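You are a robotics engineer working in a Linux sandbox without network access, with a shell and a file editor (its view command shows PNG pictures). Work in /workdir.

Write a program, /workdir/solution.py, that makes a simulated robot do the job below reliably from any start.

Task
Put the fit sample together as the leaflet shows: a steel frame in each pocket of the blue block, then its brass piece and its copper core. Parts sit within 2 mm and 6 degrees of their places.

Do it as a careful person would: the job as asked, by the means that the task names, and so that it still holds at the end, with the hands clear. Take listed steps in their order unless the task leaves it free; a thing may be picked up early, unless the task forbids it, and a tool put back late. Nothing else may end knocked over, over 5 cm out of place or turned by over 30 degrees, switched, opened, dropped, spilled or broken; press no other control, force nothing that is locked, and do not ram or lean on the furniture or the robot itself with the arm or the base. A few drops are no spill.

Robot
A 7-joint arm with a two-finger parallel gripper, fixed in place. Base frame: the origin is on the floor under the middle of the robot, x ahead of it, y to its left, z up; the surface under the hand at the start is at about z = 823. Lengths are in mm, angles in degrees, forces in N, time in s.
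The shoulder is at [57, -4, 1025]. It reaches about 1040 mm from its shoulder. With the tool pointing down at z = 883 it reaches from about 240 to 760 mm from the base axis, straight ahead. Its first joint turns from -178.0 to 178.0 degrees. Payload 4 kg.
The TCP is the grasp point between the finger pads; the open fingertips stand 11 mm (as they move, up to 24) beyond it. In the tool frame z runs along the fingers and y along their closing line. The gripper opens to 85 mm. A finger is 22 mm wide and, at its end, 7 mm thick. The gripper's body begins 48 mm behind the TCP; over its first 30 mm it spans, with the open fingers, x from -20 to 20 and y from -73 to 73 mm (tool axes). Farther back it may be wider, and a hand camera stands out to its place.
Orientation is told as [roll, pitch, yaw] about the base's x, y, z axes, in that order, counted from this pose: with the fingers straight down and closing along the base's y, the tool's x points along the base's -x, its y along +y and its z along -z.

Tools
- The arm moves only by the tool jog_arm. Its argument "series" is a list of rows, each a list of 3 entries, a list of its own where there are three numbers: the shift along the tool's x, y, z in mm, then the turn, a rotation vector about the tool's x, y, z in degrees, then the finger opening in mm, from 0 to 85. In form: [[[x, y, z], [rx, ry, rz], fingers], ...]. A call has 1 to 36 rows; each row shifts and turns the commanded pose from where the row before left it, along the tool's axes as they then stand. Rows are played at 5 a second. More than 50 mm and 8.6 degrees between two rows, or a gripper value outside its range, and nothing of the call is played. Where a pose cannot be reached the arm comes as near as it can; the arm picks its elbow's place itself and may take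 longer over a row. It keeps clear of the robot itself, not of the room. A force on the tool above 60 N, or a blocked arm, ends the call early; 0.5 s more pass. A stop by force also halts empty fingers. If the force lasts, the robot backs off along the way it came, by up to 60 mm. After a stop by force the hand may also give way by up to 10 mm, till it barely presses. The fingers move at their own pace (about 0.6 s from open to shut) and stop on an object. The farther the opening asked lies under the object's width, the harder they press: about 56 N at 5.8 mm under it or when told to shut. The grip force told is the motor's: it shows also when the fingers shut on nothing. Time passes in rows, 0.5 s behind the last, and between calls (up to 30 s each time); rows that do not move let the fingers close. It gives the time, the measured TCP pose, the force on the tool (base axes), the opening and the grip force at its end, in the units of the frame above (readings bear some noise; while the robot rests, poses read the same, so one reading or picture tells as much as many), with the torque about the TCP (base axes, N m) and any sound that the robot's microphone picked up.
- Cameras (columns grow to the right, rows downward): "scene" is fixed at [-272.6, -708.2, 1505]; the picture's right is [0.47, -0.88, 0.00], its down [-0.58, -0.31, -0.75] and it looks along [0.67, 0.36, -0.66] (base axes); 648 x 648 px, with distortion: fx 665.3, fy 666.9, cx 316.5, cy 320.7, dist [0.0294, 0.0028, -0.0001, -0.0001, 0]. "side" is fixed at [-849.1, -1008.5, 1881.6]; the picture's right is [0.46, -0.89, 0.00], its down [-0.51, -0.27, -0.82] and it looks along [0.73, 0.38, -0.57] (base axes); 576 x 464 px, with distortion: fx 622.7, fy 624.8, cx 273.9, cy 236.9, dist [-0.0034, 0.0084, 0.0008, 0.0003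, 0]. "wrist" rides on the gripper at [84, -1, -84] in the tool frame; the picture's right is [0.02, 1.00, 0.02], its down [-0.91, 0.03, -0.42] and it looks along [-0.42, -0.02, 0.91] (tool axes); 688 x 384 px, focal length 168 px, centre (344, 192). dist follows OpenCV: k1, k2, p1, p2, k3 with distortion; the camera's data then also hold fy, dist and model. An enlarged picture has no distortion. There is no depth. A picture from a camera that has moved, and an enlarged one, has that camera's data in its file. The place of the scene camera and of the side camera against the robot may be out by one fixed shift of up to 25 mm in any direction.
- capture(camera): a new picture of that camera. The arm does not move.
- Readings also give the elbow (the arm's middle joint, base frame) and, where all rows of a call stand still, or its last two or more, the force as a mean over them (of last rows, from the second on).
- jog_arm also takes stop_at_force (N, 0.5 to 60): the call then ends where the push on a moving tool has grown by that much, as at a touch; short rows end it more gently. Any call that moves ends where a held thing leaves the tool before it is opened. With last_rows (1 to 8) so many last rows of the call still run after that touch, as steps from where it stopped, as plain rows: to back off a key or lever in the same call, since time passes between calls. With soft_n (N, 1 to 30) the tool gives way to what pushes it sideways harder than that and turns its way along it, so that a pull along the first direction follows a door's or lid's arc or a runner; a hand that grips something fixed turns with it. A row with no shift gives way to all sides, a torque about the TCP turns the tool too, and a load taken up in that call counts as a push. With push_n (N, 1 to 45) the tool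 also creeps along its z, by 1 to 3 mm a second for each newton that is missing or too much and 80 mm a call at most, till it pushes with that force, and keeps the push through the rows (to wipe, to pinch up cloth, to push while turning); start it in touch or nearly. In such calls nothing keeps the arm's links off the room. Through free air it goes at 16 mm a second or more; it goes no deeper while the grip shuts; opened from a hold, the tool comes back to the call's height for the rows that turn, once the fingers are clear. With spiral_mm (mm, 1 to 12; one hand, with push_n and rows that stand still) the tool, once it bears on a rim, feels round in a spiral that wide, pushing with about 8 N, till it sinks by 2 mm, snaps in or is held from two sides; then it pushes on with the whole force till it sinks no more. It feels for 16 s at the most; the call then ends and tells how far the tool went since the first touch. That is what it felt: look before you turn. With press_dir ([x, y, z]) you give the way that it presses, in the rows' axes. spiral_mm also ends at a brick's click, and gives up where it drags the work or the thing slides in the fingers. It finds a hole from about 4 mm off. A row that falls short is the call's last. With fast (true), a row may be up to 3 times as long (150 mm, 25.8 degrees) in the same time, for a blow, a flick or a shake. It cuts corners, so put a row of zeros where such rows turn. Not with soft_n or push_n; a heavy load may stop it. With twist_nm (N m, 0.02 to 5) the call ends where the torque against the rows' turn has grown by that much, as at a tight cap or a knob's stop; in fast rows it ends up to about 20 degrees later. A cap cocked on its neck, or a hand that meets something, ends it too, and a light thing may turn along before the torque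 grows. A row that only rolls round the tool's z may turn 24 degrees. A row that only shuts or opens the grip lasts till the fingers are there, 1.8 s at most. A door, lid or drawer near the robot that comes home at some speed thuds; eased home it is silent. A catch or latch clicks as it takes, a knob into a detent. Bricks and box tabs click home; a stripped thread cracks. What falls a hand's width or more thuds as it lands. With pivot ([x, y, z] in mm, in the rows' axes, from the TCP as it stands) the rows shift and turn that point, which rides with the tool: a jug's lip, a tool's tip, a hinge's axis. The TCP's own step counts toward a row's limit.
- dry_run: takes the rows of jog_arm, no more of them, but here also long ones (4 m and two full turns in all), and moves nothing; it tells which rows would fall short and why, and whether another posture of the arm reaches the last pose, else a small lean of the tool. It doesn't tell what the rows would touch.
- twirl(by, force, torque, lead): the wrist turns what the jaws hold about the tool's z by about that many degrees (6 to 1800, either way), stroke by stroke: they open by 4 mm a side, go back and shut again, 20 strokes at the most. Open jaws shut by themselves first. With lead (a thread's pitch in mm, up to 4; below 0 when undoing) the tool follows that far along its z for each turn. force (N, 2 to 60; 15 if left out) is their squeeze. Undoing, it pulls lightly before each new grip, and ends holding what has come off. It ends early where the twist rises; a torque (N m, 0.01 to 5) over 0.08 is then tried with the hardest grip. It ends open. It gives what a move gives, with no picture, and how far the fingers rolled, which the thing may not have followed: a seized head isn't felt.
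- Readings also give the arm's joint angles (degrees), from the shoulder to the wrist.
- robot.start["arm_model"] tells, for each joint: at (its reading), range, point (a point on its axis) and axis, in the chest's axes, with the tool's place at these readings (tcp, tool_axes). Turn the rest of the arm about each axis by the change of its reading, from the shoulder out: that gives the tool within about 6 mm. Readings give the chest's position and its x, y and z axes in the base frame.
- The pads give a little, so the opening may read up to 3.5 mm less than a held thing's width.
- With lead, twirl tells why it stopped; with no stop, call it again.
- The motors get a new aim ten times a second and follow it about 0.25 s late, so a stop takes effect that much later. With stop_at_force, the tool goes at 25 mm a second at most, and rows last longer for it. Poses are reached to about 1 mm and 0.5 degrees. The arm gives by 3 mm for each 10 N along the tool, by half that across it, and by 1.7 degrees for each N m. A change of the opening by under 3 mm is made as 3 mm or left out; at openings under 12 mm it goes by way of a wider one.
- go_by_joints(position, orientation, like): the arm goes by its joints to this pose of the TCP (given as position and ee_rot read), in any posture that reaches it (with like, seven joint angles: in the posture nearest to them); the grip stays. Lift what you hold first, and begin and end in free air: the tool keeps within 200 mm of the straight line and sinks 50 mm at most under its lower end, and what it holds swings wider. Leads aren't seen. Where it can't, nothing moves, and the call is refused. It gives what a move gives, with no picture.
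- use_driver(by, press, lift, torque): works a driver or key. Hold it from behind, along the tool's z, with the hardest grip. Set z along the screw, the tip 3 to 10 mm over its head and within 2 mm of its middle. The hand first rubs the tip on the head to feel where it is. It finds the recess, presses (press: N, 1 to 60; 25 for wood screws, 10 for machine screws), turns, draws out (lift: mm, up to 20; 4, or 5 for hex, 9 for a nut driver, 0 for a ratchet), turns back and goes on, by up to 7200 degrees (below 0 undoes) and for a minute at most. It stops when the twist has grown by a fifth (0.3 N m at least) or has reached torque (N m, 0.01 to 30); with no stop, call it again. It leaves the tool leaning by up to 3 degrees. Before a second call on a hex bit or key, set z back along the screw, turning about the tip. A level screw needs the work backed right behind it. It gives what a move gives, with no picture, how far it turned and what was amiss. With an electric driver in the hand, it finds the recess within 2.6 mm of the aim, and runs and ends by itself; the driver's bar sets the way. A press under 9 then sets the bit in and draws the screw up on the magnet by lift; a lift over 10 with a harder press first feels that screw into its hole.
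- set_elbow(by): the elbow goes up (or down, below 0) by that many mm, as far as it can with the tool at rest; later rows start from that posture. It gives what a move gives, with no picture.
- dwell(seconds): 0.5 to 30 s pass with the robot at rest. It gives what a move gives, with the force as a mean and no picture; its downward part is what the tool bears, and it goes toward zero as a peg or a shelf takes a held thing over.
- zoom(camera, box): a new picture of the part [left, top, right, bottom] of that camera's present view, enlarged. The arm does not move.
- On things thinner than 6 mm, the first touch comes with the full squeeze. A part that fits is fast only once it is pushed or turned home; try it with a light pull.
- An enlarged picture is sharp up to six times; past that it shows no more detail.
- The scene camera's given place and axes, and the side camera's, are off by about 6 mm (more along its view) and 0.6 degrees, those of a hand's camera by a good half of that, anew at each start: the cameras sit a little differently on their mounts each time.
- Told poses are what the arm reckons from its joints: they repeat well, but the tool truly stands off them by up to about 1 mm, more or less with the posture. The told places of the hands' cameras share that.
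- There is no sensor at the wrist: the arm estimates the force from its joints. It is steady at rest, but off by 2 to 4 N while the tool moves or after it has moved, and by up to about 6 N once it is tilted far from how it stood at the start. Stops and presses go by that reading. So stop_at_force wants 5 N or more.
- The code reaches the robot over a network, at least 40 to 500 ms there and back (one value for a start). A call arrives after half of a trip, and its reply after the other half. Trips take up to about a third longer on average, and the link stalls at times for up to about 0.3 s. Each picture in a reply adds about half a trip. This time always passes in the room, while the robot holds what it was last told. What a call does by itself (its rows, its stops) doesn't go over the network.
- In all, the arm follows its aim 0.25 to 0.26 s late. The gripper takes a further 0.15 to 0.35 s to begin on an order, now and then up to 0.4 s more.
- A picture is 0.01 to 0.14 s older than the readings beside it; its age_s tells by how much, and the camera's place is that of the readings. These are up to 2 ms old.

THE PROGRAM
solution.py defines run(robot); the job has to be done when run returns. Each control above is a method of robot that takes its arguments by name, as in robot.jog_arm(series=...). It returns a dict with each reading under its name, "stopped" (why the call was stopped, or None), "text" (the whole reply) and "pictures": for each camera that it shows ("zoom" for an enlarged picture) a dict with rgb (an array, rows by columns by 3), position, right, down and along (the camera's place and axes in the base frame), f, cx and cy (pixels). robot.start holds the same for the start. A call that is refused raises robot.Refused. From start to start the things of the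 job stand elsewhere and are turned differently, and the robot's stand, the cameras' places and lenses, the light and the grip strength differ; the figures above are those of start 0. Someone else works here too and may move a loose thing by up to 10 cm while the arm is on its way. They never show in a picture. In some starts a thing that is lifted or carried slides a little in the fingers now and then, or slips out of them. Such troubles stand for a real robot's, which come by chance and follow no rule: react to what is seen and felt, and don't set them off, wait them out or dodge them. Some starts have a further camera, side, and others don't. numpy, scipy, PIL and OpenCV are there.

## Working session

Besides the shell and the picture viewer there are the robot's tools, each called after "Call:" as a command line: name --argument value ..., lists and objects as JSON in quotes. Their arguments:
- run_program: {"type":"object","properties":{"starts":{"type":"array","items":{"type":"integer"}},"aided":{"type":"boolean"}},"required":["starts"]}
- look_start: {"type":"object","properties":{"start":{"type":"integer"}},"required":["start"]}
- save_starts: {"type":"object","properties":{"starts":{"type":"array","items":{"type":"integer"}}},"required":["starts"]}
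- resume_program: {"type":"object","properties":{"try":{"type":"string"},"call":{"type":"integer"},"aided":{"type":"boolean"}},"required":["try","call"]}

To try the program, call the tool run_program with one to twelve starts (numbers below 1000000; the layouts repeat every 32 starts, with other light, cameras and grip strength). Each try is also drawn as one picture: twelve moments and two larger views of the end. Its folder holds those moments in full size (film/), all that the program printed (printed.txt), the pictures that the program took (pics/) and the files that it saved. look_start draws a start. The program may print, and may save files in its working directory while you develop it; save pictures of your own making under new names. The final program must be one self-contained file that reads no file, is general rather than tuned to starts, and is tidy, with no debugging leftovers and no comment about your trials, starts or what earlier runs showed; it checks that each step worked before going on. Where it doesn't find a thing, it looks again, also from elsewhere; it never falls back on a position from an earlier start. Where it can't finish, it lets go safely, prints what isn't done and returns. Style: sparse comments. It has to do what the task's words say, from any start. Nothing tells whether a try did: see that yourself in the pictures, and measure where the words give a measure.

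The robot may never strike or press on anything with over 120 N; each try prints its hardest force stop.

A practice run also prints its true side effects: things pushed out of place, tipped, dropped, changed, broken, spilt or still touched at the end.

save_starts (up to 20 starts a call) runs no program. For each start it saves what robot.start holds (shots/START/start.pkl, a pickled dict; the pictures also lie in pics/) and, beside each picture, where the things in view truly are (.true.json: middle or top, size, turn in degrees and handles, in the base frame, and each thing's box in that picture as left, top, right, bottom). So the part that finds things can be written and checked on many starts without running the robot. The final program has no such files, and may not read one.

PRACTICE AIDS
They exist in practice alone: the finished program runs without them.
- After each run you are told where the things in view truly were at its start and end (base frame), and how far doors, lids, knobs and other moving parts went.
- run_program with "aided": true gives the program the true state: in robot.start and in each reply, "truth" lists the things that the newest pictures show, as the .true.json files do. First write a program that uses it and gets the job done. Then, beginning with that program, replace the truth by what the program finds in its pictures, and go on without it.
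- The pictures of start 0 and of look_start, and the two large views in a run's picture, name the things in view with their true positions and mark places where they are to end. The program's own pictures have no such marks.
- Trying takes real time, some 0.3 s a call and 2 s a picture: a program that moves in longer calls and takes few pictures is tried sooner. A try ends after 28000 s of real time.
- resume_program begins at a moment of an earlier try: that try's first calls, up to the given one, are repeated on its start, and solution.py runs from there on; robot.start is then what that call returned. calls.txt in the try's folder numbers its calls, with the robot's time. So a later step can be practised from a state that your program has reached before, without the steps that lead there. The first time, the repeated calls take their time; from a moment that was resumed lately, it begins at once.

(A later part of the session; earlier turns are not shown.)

```bash
cd /workdir && python brief.py 024 2>&1 | tail -80
```

```text
024_start130 hexagon frame: lost found0.77/0
024_start131 
024_start134 hexagon frame: lost found0.71/0; splined piece: touch
024_start137 cross piece: lost found0.72/0; splined piece: touch touch spiral
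024_start139 splined piece: touch
024_start141 square frame: DROP found0.70/0
024_start152 hexagon core: slid5/4(0.76) touch touch spiral
024_start153 hexagon core: DROP found0.69/89
024_start154 waisted piece: DROP found0.67/0 DROP found0.65/0 DROP found0.62/0; square core: DROP found0.82/89 stage
024_start155 splined piece: DROP found0.61/63 confirm [ 0.04 -0.01  2.71] 0.18
024_start157 
024_start158 
```

```bash
cd /workdir && python build.py final && wc -l solution.py && grep -nE "trace|mark\(|keep\(|dump|self\.solid|__import__|open\(|truth|pickle|imwrite|save" solution.py; grep -n "#" solution.py | head -80
```

```text
unused []
long []
1479 lines
1479 solution.py
31:# ---------------------------------------------------------------- geometry
193:# ---------------------------------------------------------------- the sample, at nominal size
208:TINTS = np.array([(-0.13, -0.24), (0.08, 0.58), (0.41, 0.25)])  # of each metal, against the wooden table
213:TABS, SCREWS = (135, 12, 5), (131, 5, 8.5)  # how far they reach from the middle of the block's foot
261:# ---------------------------------------------------------------- pictures and model fitting
406:# ---------------------------------------------------------------- finding things
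625:# ---------------------------------------------------------------- the arm
817:# ---------------------------------------------------------------- the workplace
1060:# ---------------------------------------------------------------- the job
```

```bash
cd /workdir && sed -n 1,410p solution.py
```

```text
"""Assembles the fit sample: three steel frames, then their brass pieces, then their copper cores."""
import contextlib
import functools
import itertools
import operator
from dataclasses import dataclass, replace

import cv2
import numpy as np
from numpy.lib.stride_tricks import sliding_window_view
from scipy import ndimage
from scipy.spatial import KDTree
from scipy.spatial.transform import Rotation

UP = np.array([0.0, 0.0, 1.0])
ORIGIN = np.zeros(3), np.eye(3)
TOOL_DOWN = np.diag([-1.0, 1.0, -1.0])


class Trouble(Exception):
    """A step did not work."""


class Crowded(Trouble):
    """The hand has no room to take a part."""


first = operator.itemgetter(0)


# ---------------------------------------------------------------- geometry

def turn(vector):
    return Rotation.from_rotvec(np.array(vector, float), degrees=True).as_matrix()


def turn_of(R):
    return Rotation.from_matrix(R).as_rotvec(degrees=True)


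def spin(angle):
    return turn(UP * angle)


def tipping(start, end):
    """The least turn that takes one direction to another."""
    return Rotation.align_vectors(end, start)[0].as_matrix()


def bearing(v):
    return np.degrees(np.arctan2(v[1], v[0]))


def wrap(angle, period=360):
    return (angle + period / 2) % period - period / 2


def unit(v):
    return v / np.maximum(np.linalg.norm(v, axis=-1, keepdims=True), 1e-9)


def repeated(points, times):
    return np.vstack([np.array(points, float) @ spin(360 * i / times)[:2, :2].T for i in range(times)])


def oblong(width, length, cut=0.0):
    x, y = width / 2, length / 2
    return repeated([(x, y - cut), (x - cut, y), (cut - x, y), (-x, y - cut)] if cut else [(x, y), (-x, y)], 2)


def hexagon(flats, corner):
    return repeated([spin(corner)[:2, 0] * flats / np.sqrt(3)], 6)


def grown(ring, by):
    """The polygon with each side moved to its right: outward for an anticlockwise one."""
    side = unit(np.roll(ring, -1, 0) - ring)
    after = np.stack([side[:, 1], -side[:, 0]], 1)
    before = np.roll(after, 1, 0)
    return ring + by * (before + after) / (1 + (before * after).sum(1, keepdims=True))


def along_lines(starts, ends, step):
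    """Evenly spaced points on line segments, with the segments' directions."""
    counts = np.maximum(1, np.round(np.linalg.norm(ends - starts, axis=1) / step)).astype(int)
    line = np.repeat(np.arange(len(counts)), counts)
    share = np.concatenate([(np.arange(n) + 0.5) / n for n in counts])[:, None]
    return starts[line] + share * (ends - starts)[line], unit(ends - starts)[line]


class Shape:
    """A chamfered prism along z with through holes, centred on the origin."""
    CELL = 0.25

    def __init__(self, outline, holes, height, symmetry=1, chamfer=1.0, step=1.5):
        self.outline, self.height, self.symmetry, self.chamfer = outline, height, symmetry, chamfer
        self.rings = [outline] + [hole[::-1] for hole in holes]
        self.radius = np.linalg.norm(outline, axis=1).max()
        self.half = np.append(np.abs(outline).max(0), height / 2)
        self.fine = self._edges([(1, 0), (0, 1)], step)
        self.coarse = self._edges([(0.4, 0.4)], step * 1.5)
        self.field = self._field()
        cloud = np.random.default_rng(0).uniform(-1, 1, (400, 3)) * self.half
        self.bulk = cloud[self.distance(cloud) < -1]

    def _edges(self, bevel, step):
        starts, ends, chamfer = [], [], self.chamfer
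        for ring in self.rings:
            for end, (inward, lower) in itertools.product((1, -1), bevel):
                loop = np.insert(grown(ring, -inward * chamfer), 2, end * (self.height / 2 - lower * chamfer), 1)
                starts.append(loop)
                ends.append(np.roll(loop, -1, 0))
            starts.append(np.insert(ring, 2, chamfer - self.height / 2, 1))
            ends.append(np.insert(ring, 2, self.height / 2 - chamfer, 1))
        return along_lines(np.vstack(starts), np.vstack(ends), step)

    def _field(self):
        x, y = np.meshgrid(*[np.arange(-h - 2, h + 2 + self.CELL, self.CELL) for h in self.half[:2]], indexing="ij")
        distance, inside = np.full(x.shape, np.inf), np.zeros(x.shape, bool)
        for ring in self.rings:
            for a, b in zip(ring, np.roll(ring, -1, 0)):
                dx, dy, d = x - a[0], y - a[1], b - a
                t = np.clip((dx * d[0] + dy * d[1]) / (d @ d), 0, 1)
                distance = np.minimum(distance, np.hypot(dx - t * d[0], dy - t * d[1]))
                inside ^= ((a[1] > y) != (b[1] > y)) & ((dx * d[1] - dy * d[0]) * d[1] < 0)
        return np.where(inside, -distance, distance)

    def distance(self, points):
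        """Signed distance of points from the surface, below zero inside."""
        bound = self.half[:2] + 2
        near = np.clip(points[..., :2], -bound, bound)
        across = ndimage.map_coordinates(self.field, np.moveaxis((near + bound) / self.CELL, -1, 0), order=1,
                                         mode="nearest")
        across = across + np.linalg.norm(points[..., :2] - near, axis=-1)
        beyond = np.abs(points[..., 2]) - self.height / 2
        return np.maximum(np.maximum(across, beyond), (across + beyond + self.chamfer) * 0.707)

    def hides(self, points, eye):
        ray = eye - points
        ray[np.abs(ray) < 1e-6] = 1e-6
        a, b = (self.half - points) / ray, (-self.half - points) / ray
        enter, leave = np.maximum(np.minimum(a, b).max(1), 0), np.minimum(np.maximum(a, b).min(1), 1)
        hidden = leave > enter
        t = enter[hidden, None] + (leave - enter)[hidden, None] * np.linspace(0.1, 0.99, 20) ** 1.6
        hidden[hidden] = (self.distance(points[hidden, None] + t[..., None] * ray[hidden, None]) < -0.06).any(1)
        return hidden


@dataclass(frozen=True, eq=False)
class Body:
    shape: Shape
    p: np.ndarray
    R: np.ndarray
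    scale: np.ndarray

    def world(self, points):
        return (points * self.scale) @ self.R.T + self.p

    def local(self, points):
        return (points - self.p) @ self.R / self.scale

    def moved(self, shift, rotation=(0, 0, 0)):
        return replace(self, p=self.p + shift, R=turn(rotation) @ self.R)

    def carried(self, start, end):
        """Where the body is once a tool that holds it has gone from one pose to another."""
        R = end[1] @ start[1].T
        return replace(self, p=end[0] + R @ (self.p - start[0]), R=R @ self.R)

    def upright(self):
        return replace(self, R=tipping(self.axis, UP) @ self.R)

    def corners(self):
        return self.world(np.vstack([np.insert(self.shape.outline, 2, z * self.shape.half[2], 1) for z in (-1, 1)]))

    @property
    def top(self):
        return self.corners()[:, 2].max()

    @property
    def foot(self):
        return self.corners()[:, 2].min()

    @property
    def axis(self):
        return self.R[:, 2] * np.copysign(1, self.R[2, 2])

    @property
    def lean(self):
        return np.degrees(np.arccos(min(1.0, self.axis[2])))


# ---------------------------------------------------------------- the sample, at nominal size

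SQUARE, HEXAGON, OBLONG = oblong(52, 52, 3), hexagon(52, 30), oblong(46, 66, 6)
CROSS = repeated([(19, -11), (19, 11), (11, 11)], 4)
SPLINED = repeated([(15.25, -4.5), (20, -4.5), (20, 4.5), (15.25, 4.5)], 6)
WAISTED = repeated([(17, -25), (13, 0), (17, 25)], 2)
SQUARE_CORE, HEXAGON_CORE, OBLONG_CORE = repeated([(12, 0)], 4), hexagon(17, 0), oblong(16, 28, 2)
NESTS = [(-76, SQUARE, CROSS, SQUARE_CORE, 4), (0, HEXAGON, SPLINED, HEXAGON_CORE, 6),
         (74, OBLONG, WAISTED, OBLONG_CORE, 2)]
NAMES = [("square frame", "hexagon frame", "oblong frame"), ("cross piece", "splined piece", "waisted piece"),
         ("square core", "hexagon core", "oblong core")]
PLACES = {name: (level, nest) for level, names in enumerate(NAMES) for nest, name in enumerate(names)}
HEIGHTS = (26, 38, 50)
GRIP_DEPTHS = (15, 20, 22)
GRIP_FACES = [[(0,), (0,), (0, 90)], [(0,), (0,), (0, 90)], [(45,), (30,), (0, 90)]]
TINTS = np.array([(-0.13, -0.24), (0.08, 0.58), (0.41, 0.25)])  # of each metal, against the wooden table
TINT_SPREADS = np.array([(0.08, 0.11), (0.1, 0.26), (0.14, 0.25)])
WORKPLACE = (1150, 760)
PLAY = 0.22
POCKET, BLOCK_TOP = 14, 24
TABS, SCREWS = (135, 12, 5), (131, 5, 8.5)  # how far they reach from the middle of the block's foot
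BLOCK = Shape(oblong(230, 94), [grown(n[1], PLAY) + (n[0], 0) for n in NESTS], 15, step=3)
SHAPES = {NAMES[level][i]: Shape(n[1 + level], [grown(n[2 + level], PLAY)] if level < 2 else [], HEIGHTS[level],
                                 n[4])
          for level in range(3) for i, n in enumerate(NESTS)}
BOX = Shape(oblong(20, 20), [], 20, chamfer=0)


def tip_reach(opening):
    """How far the fingertips stand beyond the TCP."""
    return np.interp(opening, [0, 20, 35, 50, 65, 75, 85], [24.3, 24, 23, 21, 17.8, 14.8, 11])


def box(pose, x, y, z):
    bounds = np.array([x, y, z], float)
    return Body(BOX, pose[0] + pose[1] @ bounds.mean(1), pose[1], np.abs(bounds[:, 1] - bounds[:, 0]) / 20)


def finger_boxes(pose, opening, margin=1.0):
    tip, y = tip_reach(opening), opening / 2
    return [b for s in (-1, 1) for b in (
        box(pose, (-11 - margin, 11 + margin), (s * (y + 0.3), s * (y + 9 + margin)), (tip - 38, tip + margin)),
        box(pose, (-9, 9), (s * (y + 4), s * (y + 16)), (tip - 40, tip - 8)),
        box(pose, (-20, 20), (s * min(y + 1, 10), s * (y + 32)), (-60, tip - 40)))]


@functools.cache
def hand_points(opening):
    """Points on the fingers, the gripper's body, the wrist and the camera, in the tool's frame."""
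    def shell(step, *bounds):
        grid = np.stack(np.meshgrid(*[np.linspace(a, b, int(abs(b - a) / step) + 2) for a, b in bounds]), -1)
        outer = np.ones(grid.shape[:3], bool)
        outer[1:-1, 1:-1, 1:-1] = False
        return grid[outer]

    tip, y = tip_reach(opening), opening / 2
    finger = np.vstack([shell(5, (-11, 11), (y, y + 7.5), (tip - 38, tip)),
                        shell(8, (-9, 9), (y + 7, y + 15), (tip - 40, tip - 16)),
                        shell(10, (-18, 18), (y + 3, min(y + 32, 73)), (-48, tip - 42))])
    wrist = [np.insert(repeated([(46, 0)], 20), 2, z, 1) for z in range(-85, -370, -25)]
    return np.vstack([finger, finger * (1, -1, 1), shell(12, (-20, 20), (-73, 73), (-95, -50)), *wrist,
                      shell(12, (45, 115), (-48, 48), (-115, -60))])


def hand_at(pose, opening):
    return hand_points(round(opening)) @ pose[1].T + pose[0]


# ---------------------------------------------------------------- pictures and model fitting

class View:
    """A picture with its camera. A mount is the camera's error: a shift and a turn in its own axes."""

    def __init__(self, picture, mount=np.zeros(6), fingers=()):
        self.rgb = np.ascontiguousarray(picture["rgb"], np.uint8)
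        self.tone = np.log(cv2.GaussianBlur(self.rgb.astype(np.float32), (0, 0), 0.7) + 25)
        self.told = np.array(picture["position"]), np.stack([picture[k] for k in ("right", "down", "along")], 1)
        self.f, self.centre = picture["f"], np.array([picture["cx"], picture["cy"]]) - 0.5
        self.size = np.array(self.rgb.shape[1::-1])
        self.mount, self.fingers = mount, list(fingers)

    def camera(self, mount=None):
        mount = self.mount if mount is None else mount
        return self.told[0] + self.told[1] @ mount[:3], self.told[1] @ turn(mount[3:])

    def project(self, points, mount=None):
        eye, axes = self.camera(mount)
        q = (points - eye) @ axes
        return self.centre + self.f * q[..., :2] / np.maximum(q[..., 2:], 1)

    def rays(self, pixels):
        return np.insert((pixels - self.centre) / self.f, 2, 1, -1) @ self.camera()[1].T

    def on_plane(self, pixels, z):
        eye, rays = self.camera()[0], self.rays(pixels)
        return eye + rays * (z - eye[2]) / np.minimum(rays[..., 2:], -1e-3)

    def shows(self, pixels, border=2):
        return ((pixels >= border) & (pixels < self.size - 1 - border)).all(-1)

    def covered(self, bodies):
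        mask = np.zeros(self.rgb.shape[:2], np.uint8)
        for body in bodies:
            cv2.fillConvexPoly(mask, cv2.convexHull(self.project(body.corners()).astype(np.int32)), 1)
        return mask > 0

    def overlap(self, body, coloured):
        """How well a body's silhouette matches the pixels that have its colour."""
        inside, clear = self.covered([body]), ~self.covered(self.fingers)
        return coloured[clear & inside].sum() / ((clear & inside).sum() + coloured[clear & ~inside].sum() + 1)

    def plan(self, origin, x_step, y_step, size):
        """The picture's tones laid out on a flat grid, and where it has any."""
        eye, axes = self.camera()
        lens = np.array([[self.f, 0, self.centre[0]], [0, self.f, self.centre[1]], [0, 0, 1]])
        warp = lens @ axes.T @ np.stack([x_step, y_step, origin - eye], 1)
        clear, flags = np.uint8(~self.covered(self.fingers)), cv2.INTER_LINEAR | cv2.WARP_INVERSE_MAP
        return (cv2.warpPerspective(self.tone, warp, size, flags=flags, borderMode=cv2.BORDER_REPLICATE),
                cv2.erode(cv2.warpPerspective(clear, warp, size, flags=flags), np.ones((5, 5), np.uint8)) > 0)

    def tones(self, points):
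        pixels = self.project(points)
        columns, rows = pixels[self.shows(pixels)].astype(int).T
        return self.tone[rows, columns]

    def density(self, point):
        """Pixels to a millimetre at that point."""
        eye, axes = self.camera()
        return self.f / max((point - eye) @ axes[:, 2], 30)

    def visible(self, body, edges, others=()):
        """The edge points of a body that are in sight: in its own frame, in the picture, and their normals there."""
        points, directions = edges
        eye = self.camera()[0]
        world = body.world(points)
        pixels = self.project(world)
        run = self.project(body.world(points + directions)) - pixels
        keep = self.shows(pixels) & (np.linalg.norm(run, axis=1) > 0.25 * self.density(body.p))
        for other in (body, *others, *self.fingers):
            keep[keep] = ~other.shape.hides(other.local(world[keep]), other.local(eye))
        return points[keep], pixels[keep], unit(run[keep])[:, ::-1] * (1, -1)

    def crossings(self, pixels, normals, reach):
        """Offsets and strengths (0 to 1) of the picture's edges along each normal."""
        steps = np.arange(-reach - 2, reach + 3)
        line = (pixels[:, None] + steps[:, None] * normals[:, None]).astype(np.float32)
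        side = (normals[:, None, ::-1] * (1, -1)).astype(np.float32)
        lanes = [cv2.remap(self.tone, line + t * side, None, cv2.INTER_LINEAR, borderMode=cv2.BORDER_REPLICATE)
                 for t in (-3, -1, 1, 3)]
        profile = sum(lanes) / 4
        slope = np.linalg.norm(profile[:, 2:] - profile[:, :-2], axis=2) / 2
        skew = np.linalg.norm(lanes[3] + lanes[2] - lanes[1] - lanes[0], axis=2)[:, 2:-2] / 8
        a, b, c = slope[:, :-2], slope[:, 1:-1], slope[:, 2:]
        peak = (b > a) & (b >= c)
        offsets = steps[2:-2] + peak * (c - a) / np.maximum(2 * (2 * b - a - c), 1e-9)
        strength = np.maximum(b - 1.5 * skew, 0) ** 2
        return offsets, peak * strength / (strength + 0.025 ** 2)

    def pull(self, body, edges, spread, others=()):
        """For each visible edge point, the picture's edge that draws it and how strongly."""
        points, pixels, normals = self.visible(body, edges, others)
        if not len(points):
            return points, pixels, normals, np.zeros(0)
        sigma = np.clip(spread * self.density(body.p), 0.8, 18)
        offsets, strengths = self.crossings(pixels, normals, int(2.5 * sigma) + 1)
        weights = strengths * np.exp(-0.5 * (offsets / sigma) ** 2)
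        total = weights.sum(1)
        shift = (weights * offsets).sum(1) / (total + 1e-9)
        return points, pixels + shift[:, None] * normals, normals, np.minimum(total, 1)


def edges_for(body, view, spread):
    return body.shape.fine if spread < 0.5 and view.density(body.p) > 2.5 else body.shape.coarse


def fit(scene, sigmas, spreads, start=None):
    """Finds the parameters x for which scene(x), a list of (view, body, occluders), matches the pictures."""
    sigmas = np.array(sigmas, float)
    x = np.zeros(len(sigmas)) if start is None else np.array(start, float)
    free = np.flatnonzero(sigmas)
    for spread in spreads:
        pulls = [view.pull(body, edges_for(body, view, spread), spread, others) for view, body, others in scene(x)]

        def misses(values):
            return np.concatenate([((view.project(body.world(points)) - goals) * normals).sum(1) * np.sqrt(weights)
                                   for (view, body, _), (points, goals, normals, weights) in zip(scene(values), pulls)])

        miss = misses(x) / 3
        slopes = np.stack([(misses(x + 1e-3 * np.eye(len(x))[i]) / 3 - miss) / 1e-3 for i in free], 1)
        prior = 1 / sigmas[free] ** 2
        x[free] -= np.linalg.solve(slopes.T @ slopes + np.diag(prior), slopes.T @ miss + prior * x[free])
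    return x


def support(views, body, others=(), enough=1.0):
    """The share of a body's visible edges that the pictures bear out."""
    weights = np.concatenate([view.pull(body, body.shape.coarse, 0.5, others)[3] for view in views])
    return np.minimum(weights / enough, 1).sum() / (len(weights) + 5 * enough)


def refine(views, body, others=(), shift=(3, 3, 1), rotation=(0, 0, 5), stretch=0.0, spread=3.0, axes=np.eye(3)):
    """The body laid onto its edges in the pictures, free to move by about the given amounts."""
    def placed(x):
        return replace(body.moved(axes @ x[:3], axes @ x[3:6]), scale=body.scale + UP * x[6])

    x = fit(lambda x: [(view, placed(x), others) for view in views], (*shift, *rotation, stretch), narrowing(spread))
    return placed(x)


def narrowing(spread):
    return np.append(np.geomspace(spread, 0.2, int(np.log(spread / 0.2) / 0.3) + 2), 0.2)


# ---------------------------------------------------------------- finding things

def blue_slab(view, z):
    """The middle and direction of the block in a picture, taking its top to be at height z; None if it isn't there."""
    hsv = cv2.cvtColor(cv2.GaussianBlur(view.rgb, (0, 0), 0.8), cv2.COLOR_RGB2HSV)
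```

```bash
cd /workdir && sed -n 410,820p solution.py
```

```text
    hsv = cv2.cvtColor(cv2.GaussianBlur(view.rgb, (0, 0), 0.8), cv2.COLOR_RGB2HSV)
    contours, tree = cv2.findContours(cv2.inRange(hsv, (98, 80, 35), (125, 255, 255)), cv2.RETR_CCOMP,
                                      cv2.CHAIN_APPROX_NONE)
    flat = {i: view.on_plane(c[:, 0], z)[:, :2].astype(np.float32) for i, c in enumerate(contours) if len(c) > 15}
    least, best = 1.9, None
    for i, outline in flat.items():
        middle, (a, b), angle = cv2.minAreaRect(outline)
        if a < b:
            a, b, angle = b, a, angle + 90
        if tree[0, i, 3] >= 0 or b < 20:
            continue
        pockets = sum(tree[0, j, 3] == i and 0.02 < cv2.contourArea(hole) / (a * b) < 0.2 for j, hole in flat.items())
        misfit = (3 * abs(np.log(a / 232)) + 3 * abs(np.log(a / b / 2.35)) + 0.35 * abs(pockets - 3)
                  + 2 * (1 - cv2.contourArea(outline) / (a * b)))
        if misfit < least:
            least, best = misfit, (np.append(middle, z), angle)
    return best


def meeting_point(eyes, targets):
    across = [np.eye(3) - np.outer(ray, ray) for ray in unit(np.subtract(targets, eyes))]
    return np.linalg.solve(sum(across), sum(m @ eye for m, eye in zip(across, eyes)))


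def fit_block(views, block, mount, spread, others=()):
    """Fits the block's place and size and, with it, the mount that the views share."""
    def scene(x):
        mount[:] = x[6:]
        body = replace(block.moved(x[:3], UP * x[3]), scale=block.scale + x[[4, 4, 5]])
        return [(view, body, others) for view in views]

    sigmas = [20, 20, 20, 5, 0.1, 0.1, 5, 5, 5, 0.5, 0.5, 0.5]
    return scene(fit(scene, sigmas, np.repeat(narrowing(spread), 2), np.append(np.zeros(6), mount)))[0][1]


def stereo_points(one, other, table):
    """Points on the edges of things that stand above the table."""
    cell, size, span = 1.5, (720, 560), 176
    eye, base = one.camera()[0], other.camera()[0] - one.camera()[0]
    x = unit(base) * cell
    y = np.cross(UP, x)
    middle = sum(view.on_plane(view.size / 2, table) for view in (one, other)) / 2
    origin = middle - (x * size[0] + y * size[1]) / 2
    tones, clear = zip(*[view.plan(origin, x, y, size) for view in (one, other)])
    stereo = cv2.StereoSGBM_create(-8, span, 5, 150, 900, 1, 31, 15, 30, 2, cv2.STEREO_SGBM_MODE_SGBM_3WAY)
    padded = [np.pad(np.uint8((tone - 3.2) * 100), ((0, 0), (span, 16), (0, 0)), "edge") for tone in tones]
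    shifts = stereo.compute(*padded)[:, span:-16] / 16
    slopes = [cv2.Sobel(tone, -1, 1, 0) / 8 for tone in tones]
    steepness = np.linalg.norm(slopes[0], axis=2)
    here = np.nonzero((shifts > 1) & clear[0] & (steepness > 0.03))
    there = here[0], np.round(here[1] - shifts[here]).astype(int)
    alike = np.linalg.norm(slopes[0][here] - slopes[1][there], axis=1) < 0.7 * steepness[here]
    rays = origin + np.outer(here[1], x) + np.outer(here[0], y) - eye
    points = eye + rays / (1 + shifts[here][:, None] * cell / np.linalg.norm(base))
    return points[alike & (there[1] >= 0) & clear[1][there]]


def on_edges(views, points):
    """Those of the points that fall on an edge in most views."""
    shown, edged = np.zeros((2, len(points)))
    for view in views:
        edges = cv2.dilate(np.abs(edge_field(view.tone)), np.ones((3, 3))) > 0.3
        pixels = view.project(points)
        inside = view.shows(pixels)
        shown += inside
        edged[inside] += edges[tuple(np.round(pixels[inside]).astype(int).T[::-1])]
    return points[edged > 0.7 * shown]


def solid_points(rows, middle, cell=6):
    """The stereo points around a spot on the table that rows of views agree on."""
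    origin = middle - (125 * cell, 125 * cell, 0)
    votes, found = np.zeros((250, 250, 56), np.uint8), []
    for pair in [pair for row in rows for pair in zip(row, row[1:])]:
        points = stereo_points(*pair, middle[2])
        found.append(points[((points >= origin) & (points < origin + cell * np.array(votes.shape))).all(1)])
        hits = np.zeros_like(votes)
        hits[tuple(((found[-1] - origin) // cell).astype(int).T)] = 1
        votes += ndimage.maximum_filter(hits, 3)
    points = on_edges(sum(rows, []), np.vstack(found))
    cells, index = np.unique(((points - origin) // cell).astype(int), return_index=True, axis=0)
    return points[index[votes[tuple(cells.T)] >= 2]]


def in_company(points, radius, least):
    return points[KDTree(points).query_ball_point(points, radius, return_length=True) >= least]


def edge_field(tone):
    """Edges as complex numbers with twice the angle of their normals."""
    dx, dy = [cv2.Scharr(tone, -1, *order, scale=1 / 32) for order in ((1, 0), (0, 1))]
    xx, yy, xy = [cv2.transform(product, np.ones((1, 3))) for product in (dx * dx, dy * dy, dx * dy)]
    return (xx - yy + 2j * xy) / (xx + yy + cv2.GaussianBlur(xx + yy, (0, 0), 2) / 2 + 0.03 ** 2)


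def blend(views, measure, origin, steps, size):
    """The mean of a measure of the views' tones on a level grid; views from straight above count most."""
    total, count = 0, 0.3
    rows, columns = np.indices(size[::-1], np.float32, sparse=True)
    for view in views:
        tone, clear = view.plan(origin, steps[:, 0], steps[:, 1], size)
        x, y, z = np.linalg.solve(steps, view.camera()[0] - origin).tolist()
        weight = clear / (1 + ((columns - x) ** 2 + (rows - y) ** 2) / z ** 2) ** 2
        total, count = total + measure(tone) * weight, count + weight
    return total / count


def top_faces(edges, shape, scale, count=4):
    """The best places of a shape's top face in an edge plan: score, column, row and turn."""
    points, directions = shape.coarse
    top = (points[:, 2] > 0) & (np.abs(directions[:, 2]) < 0.5)
    reach = int(shape.radius * scale) + 3
    offsets, planes = np.arange(-reach, reach + 1), np.stack([edges.real, edges.imag]) / (np.abs(edges) + 0.25)
    best, turns = np.zeros((2, *edges.shape), np.float32)
    for angle in np.linspace(0, 360 / shape.symmetry, int(shape.radius * 4 / shape.symmetry) + 1, endpoint=False):
        p, d = scale * points[top] @ spin(angle).T, directions[top] @ spin(angle).T
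        kernel = np.einsum("n,ni,nj->ij", -(d[:, 0] + 1j * d[:, 1]) ** 2 / len(p),
                           *[np.maximum(1 - np.abs(offsets - p[:, [i]]), 0) for i in (1, 0)])
        score = cv2.filter2D(planes[0], -1, kernel.real) + cv2.filter2D(planes[1], -1, kernel.imag)
        turns[score > best] = angle
        best = np.maximum(best, score)
    for _ in range(count):
        _, score, _, (column, row) = cv2.minMaxLoc(best)
        yield score, column, row, float(turns[row, column])
        cv2.circle(best, (column, row), int(20 * scale), 0, -1)


def matcher(view, body, shifts, cell=1.3):
    """Gives a function that scores an attitude of the body at each of the shifts against one view."""
    shrink = 1 / (cell * view.density(body.p))
    offsets = np.round((view.project(body.p + shifts) - view.project(body.p)) * shrink).astype(int)
    reach = np.abs(offsets).max()
    edges = edge_field(cv2.resize(view.tone, None, fx=2 * shrink, fy=2 * shrink, interpolation=cv2.INTER_AREA))
    edges = ndimage.gaussian_filter(edges, 2)[::2, ::2]
    windows = sliding_window_view(np.pad(edges / (np.abs(edges) + 0.3), reach + 1), (2 * reach + 1,) * 2)
    index = (offsets + reach) @ (1, 2 * reach + 1)

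    def scores(R):
        _, pixels, normals = view.visible(replace(body, R=R), [some[::2] for some in body.shape.coarse])
        columns, rows = np.round(pixels * shrink + 0.75).astype(int).T
        wanted = np.complex64((normals @ (1, -1j)) ** 2 / (len(rows) + 10))
        return np.tensordot(wanted, windows[rows, columns], 1).real.take(index)

    return scores


def best_fit(views, body, turns, shifts, others=(), tries=5, **freedom):
    """Tries a body in all the given attitudes and shifts, and refines the likeliest; gives its support and pose."""
    matchers, guesses = [matcher(view, body, shifts) for view in views], []
    for R in turns:
        scores = sum(match(R) for match in matchers)
        guesses.append((-scores.max(), replace(body, p=body.p + shifts[scores.argmax()], R=R)))
    fits = [refine(views, guess, others, spread=2, **freedom) for _, guess in sorted(guesses, key=first)[:tries]]
    return max(((support(views, seen, others), seen) for seen in fits), key=first)


def attitudes(shape, leans, step=11):
    """Axes for a shape at each of the leans, in every direction and roll."""
    period = 360 / shape.symmetry
    rolls = np.arange(0, period, period / (2 * round(period / step / 2)))
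    return [spin(heading) @ turn((0, lean, 0)) @ spin(roll) for lean in leans for roll in rolls
            for heading in np.arange(0, 180 if lean == 90 else 360, step / max(np.sin(np.radians(lean)), 0.01))]


def lattice(*reaches, step=1.5):
    return np.array(list(itertools.product(*[np.arange(-reach, reach + 0.1, step) for reach in reaches])))


def tints(tones):
    """Red against green, and green against blue."""
    return -np.diff(np.log(np.exp(tones) - 17))


def tint_of(views, body):
    points = body.world(body.shape.bulk)
    return np.median(np.vstack([np.zeros((1, 2))] + [tints(view.tones(points)) for view in views]), axis=0)


def likeness(tint, level):
    return np.exp(-0.5 * (((tint - TINTS[level]) / TINT_SPREADS[level]) ** 2).sum(-1))


def nearest_views(views, point, count=5):
    seeing = [view for view in views if view.shows(view.project(point), 20)] or views
    return sorted(seeing, key=lambda view: np.linalg.norm(view.camera()[0] - point))[:count]


class Relief:
    """A height map of the table with all that stands on it, widened by a margin."""
    CELL, SIZE = 1.5, 1100

    def __init__(self, middle, bodies, clutter, margin):
        self.origin = middle[:2] - self.CELL * self.SIZE / 2
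        coarse = np.full((self.SIZE // 4,) * 2, middle[2], np.float32)
        np.maximum.at(coarse, tuple(self.cells(clutter).T[::-1] // 4), clutter[:, 2] + 2 * margin)
        disc = cv2.getStructuringElement(cv2.MORPH_ELLIPSE, (3 + 2 * int(margin / 2),) * 2)
        coarse = cv2.morphologyEx(cv2.dilate(coarse, disc), cv2.MORPH_CLOSE, np.ones((5, 5)))
        self.heights = cv2.resize(coarse, None, fx=4, fy=4, interpolation=cv2.INTER_NEAREST)
        rim = repeated([(margin, 0)], 8)
        for body in bodies:
            outline = cv2.convexHull(self.cells((body.corners()[:, None, :2] + rim).reshape(-1, 2)))
            under = cv2.fillConvexPoly(np.zeros(self.heights.shape, np.uint8), outline, 1) > 0
            self.heights[under] = np.maximum(self.heights[under], body.top)

    def cells(self, points):
        return np.clip(np.round((points[:, :2] - self.origin) / self.CELL), 0, self.SIZE - 1).astype(np.int32)

    def under(self, points):
        return self.heights[tuple(self.cells(points).T[::-1])]

    def headroom(self, points):
        """How far the points can sink before one of them touches."""
        return float((points[:, 2] - self.under(points)).min())


# ---------------------------------------------------------------- the arm

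def pose_of(reading):
    R = Rotation.from_euler("xyz", reading["ee_rot"], True).as_matrix()
    return np.array(reading["position"], float), R @ TOOL_DOWN


def attitude(heading, tilt=0.0):
    """Tool axes with the hand camera toward the heading and the fingers swung that way by the tilt."""
    return spin(heading + 180) @ turn((0, tilt, 0)) @ TOOL_DOWN


def heading_of(R):
    return bearing(R[:, 1]) + 90


def raised(pose, by):
    return pose[0] + UP * by, pose[1]


def apart(one, other):
    """The distance and the angle between two poses."""
    return np.linalg.norm(other[0] - one[0]), np.linalg.norm(turn_of(other[1] @ one[1].T))


class Arm:
    def __init__(self, robot):
        self.robot, self.reading, self.stopped = robot, robot.start, None
        self.aim, self.opening = self.pose, min(85.0, robot.start["grip_width"])
        self.mount = np.zeros(6)
        picture = robot.start["pictures"]["wrist"]
        p, R = self.pose
        self.lens = dict(picture, position=R.T @ (picture["position"] - p),
                         **{k: R.T @ picture[k] for k in ("right", "down", "along")})
        model = robot.start["arm_model"]
        joints = np.array(model["point"] + [model["tcp"]]) @ robot.start["chest axes"] + robot.start["chest position"]
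        self.shoulder = np.append(joints[0, :2], joints[1, 2])
        self.links = np.linalg.norm(np.diff(joints[[1, 3, 5, 7]], axis=0), axis=1)

    @property
    def pose(self):
        return pose_of(self.reading)

    @property
    def width(self):
        return self.reading["grip_width"]

    def azimuth(self, p):
        return bearing(p - self.shoulder)

    def posture(self, pose):
        """Joint angles for a pose with the elbow straight up; None where it is out of reach."""
        p, R = pose
        upper, fore, hand = self.links
        wrist = p - hand * R[:, 2] - self.shoulder
        d = np.linalg.norm(wrist)
        if not upper - fore < d < upper + fore:
            return None
        lift = np.degrees(np.arccos(wrist[2] / d) - np.arccos((upper ** 2 + d ** 2 - fore ** 2) / (2 * upper * d)))
        elbow = np.degrees(np.arccos((d ** 2 - upper ** 2 - fore ** 2) / (2 * upper * fore)))
        forearm = spin(bearing(wrist)) @ turn((0, lift + elbow, 0))
        roll, bend, twist = Rotation.from_matrix(forearm.T @ R @ spin(180)).as_euler("ZYZ", True)
        if abs(roll) > 100:
            roll, bend, twist = wrap(roll + 180), -bend, wrap(twist + 180)
        return np.array([bearing(wrist), lift, 0, elbow, -roll, bend, -twist])

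    def pose_at(self, joints):
        base, lift, _, elbow, roll, bend, twist = joints
        upper, fore = [spin(base) @ turn((0, angle, 0)) for angle in (lift, lift + elbow)]
        R = fore @ Rotation.from_euler("ZYZ", (-roll, bend, 180 - twist), True).as_matrix()
        return self.shoulder + self.links @ [upper[:, 2], fore[:, 2], R[:, 2]], R

    def reaches(self, pose):
        q = self.posture(pose)
        return q is not None and q[1] > 4 and 17 < q[3] < 141 and abs(q[5]) < 111 and abs(q[6]) < 160

    def steers(self, low, high):
        """Whether the tool can be jogged between two poses without straightening the wrist."""
        if not (self.reaches(low) and self.reaches(high)):
            return False
        bends = self.posture(low)[5], self.posture(high)[5]
        return min(bends) > 13 or max(bends) < -13

    def strain(self, pose):
        """A cost that grows toward awkward postures."""
        q = np.abs(self.posture(pose))
        return q[6] / 12 + max(0, q[6] - 110) / 3 + max(0, 32 - q[3]) + max(0, 25 - q[5]) / 2

    def within_reach(self, pose):
        """The pose, slid toward or away from the robot and leant outward as far as the arm needs."""
        outward, across, _ = spin(self.azimuth(pose[0])).T
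        changes = sorted(itertools.product(range(-400, 401, 15), range(0, 61, 6)), key=lambda c: abs(c[0]) + 9 * c[1])
        for by, lean in changes:
            other = pose[0] + outward * by, turn(-across * lean) @ pose[1]
            if self.reaches(other):
                return other
        raise Trouble("a viewpoint is out of reach")

    def vantage(self, target, heading, tilt, z):
        """A pose at height z from which the camera sees the target clear of the fingers."""
        R = attitude(heading, tilt)
        sight, lens = attitude(heading, tilt - 12)[:, 2], R @ self.lens["position"]
        return self.within_reach((target - lens + sight * (z + lens[2] - target[2]) / sight[2], R))

    def path(self, goal, step):
        (p, R), rotation = self.aim, turn_of(goal[1] @ self.aim[1].T)
        n = int(max(np.linalg.norm(goal[0] - p) / step, np.linalg.norm(rotation) / 8)) + 1
        return [(p + t * (goal[0] - p), turn(t * rotation) @ R) for t in np.arange(1, n + 1) / n]

    def sweep(self, stops):
        """The poses that the tool passes when it goes by the joints from stop to stop."""
        postures = [np.array(self.reading["joint angles"]) if q is None else q for q in map(self.posture, stops)]
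        for start, end in zip(postures, postures[1:]):
            steps = np.abs(end - start) @ (0.8, 0.6, 0, 0.5, 0.3, 0.3, 0.1)
            yield from map(self.pose_at, np.linspace(start, end, int(steps) + 3)[1:])

    def rows(self, poses):
        return [[(a[1].T @ (b[0] - a[0])).tolist(), turn_of(a[1].T @ b[1]).tolist(), float(self.opening)]
                for a, b in zip([self.aim] + poses, poses)]

    def arrived(self, reply, goal):
        """Takes in the reply to a move; false where it was stopped or fell short."""
        self.reading, self.stopped = reply, reply["stopped"]
        if self.stopped or max(self.error(goal)) > 1.5:
            self.reading = self.robot.dwell(seconds=0.5)
        shift, angle = self.error(goal)
        self.aim = goal if not self.stopped and shift < 1.5 and angle < 0.7 else self.pose
        return not self.stopped and shift < 6 and angle < 3

    def follow(self, poses, **options):
        return all(self.arrived(self.robot.jog_arm(series=self.rows(piece), **options), piece[-1])
                   for piece in (poses[i:i + 36] for i in range(0, len(poses), 36)))

    def feel_in(self, force):
        """Bears down and feels round until what the tool holds sinks in."""
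        self.follow([self.aim] * 4, push_n=force, spiral_mm=3, press_dir=(-self.aim[1][2]).tolist())
        self.aim = self.pose

    def error(self, goal):
        return apart(self.pose, goal)

    def move(self, goal, step=15, **options):
        return self.follow(self.path(goal, step), **options)

    def swing(self, pose, splits=2):
        """Goes to a pose through free air by the joints, ending with the elbow up."""
        angles, joints = Rotation.from_matrix(pose[1] @ TOOL_DOWN).as_euler("xyz", True), self.posture(pose)
        if joints is None:
            raise Trouble("a pose is out of reach")
        try:
            reply = self.robot.go_by_joints(position=pose[0].tolist(), orientation=angles.tolist(),
                                            like=joints.tolist())
        except self.robot.Refused:
            passed = list(self.sweep([self.pose, pose]))
            halves = passed[(len(passed) - 1) // 2], pose
            return all(self.swing(half, splits - 1) for half in halves) if splits else self.move(pose)
        return self.arrived(reply, pose)

    def settle(self, goal, tries=3):
        """Steers by the measured pose until the tool stands at the goal."""
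        for _ in range(tries):
            p, R = self.pose
            if np.linalg.norm((goal[0] - p) * (1, 1, 0.4)) < 0.4 and self.error(goal)[1] < 0.4:
                break
            self.aim = p, R
            self.follow(self.path(raised(goal, 1.5), 15) + [goal])

    def grip(self, opening):
        if abs(np.clip(opening, 0, 85) - self.opening) > 1.5:
            self.opening = np.clip(opening, 0, 85)
            self.follow([self.aim] * 2)

    def camera(self):
        p, R = self.pose
        return dict(self.lens, position=p + R @ self.lens["position"],
                    **{k: R @ self.lens[k] for k in ("right", "down", "along")})

    def look(self, points=None, margin=8.0):
        """An enlarged picture from the hand camera that takes in the points, or else all ahead of the fingers."""
        whole = View(self.camera(), self.mount)
        if points is None:
            tips = whole.project(self.pose[0] + self.pose[1] @ (0, 0, 11))
            box = (whole.centre[0], 0), (whole.centre[0], tips[1])
        else:
            pixels, spare = whole.project(points), margin * whole.density(points.mean(0))
            box = np.clip([pixels.min(0) - spare, pixels.max(0) + spare], 0, whole.size)
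        size = whole.size * np.clip((np.subtract(box[1], box[0]) / whole.size).max(), 1 / 6, 1)
        corner = np.clip(np.mean(box, 0) - size / 2, 0, whole.size - size)
        reply = self.robot.zoom(camera="wrist", box=[int(v) for v in (*corner, *(corner + size))])
        return View(reply["pictures"]["zoom"], self.mount, finger_boxes(self.pose, self.width))


# ---------------------------------------------------------------- the workplace

class Bench:
    def __init__(self, robot):
```

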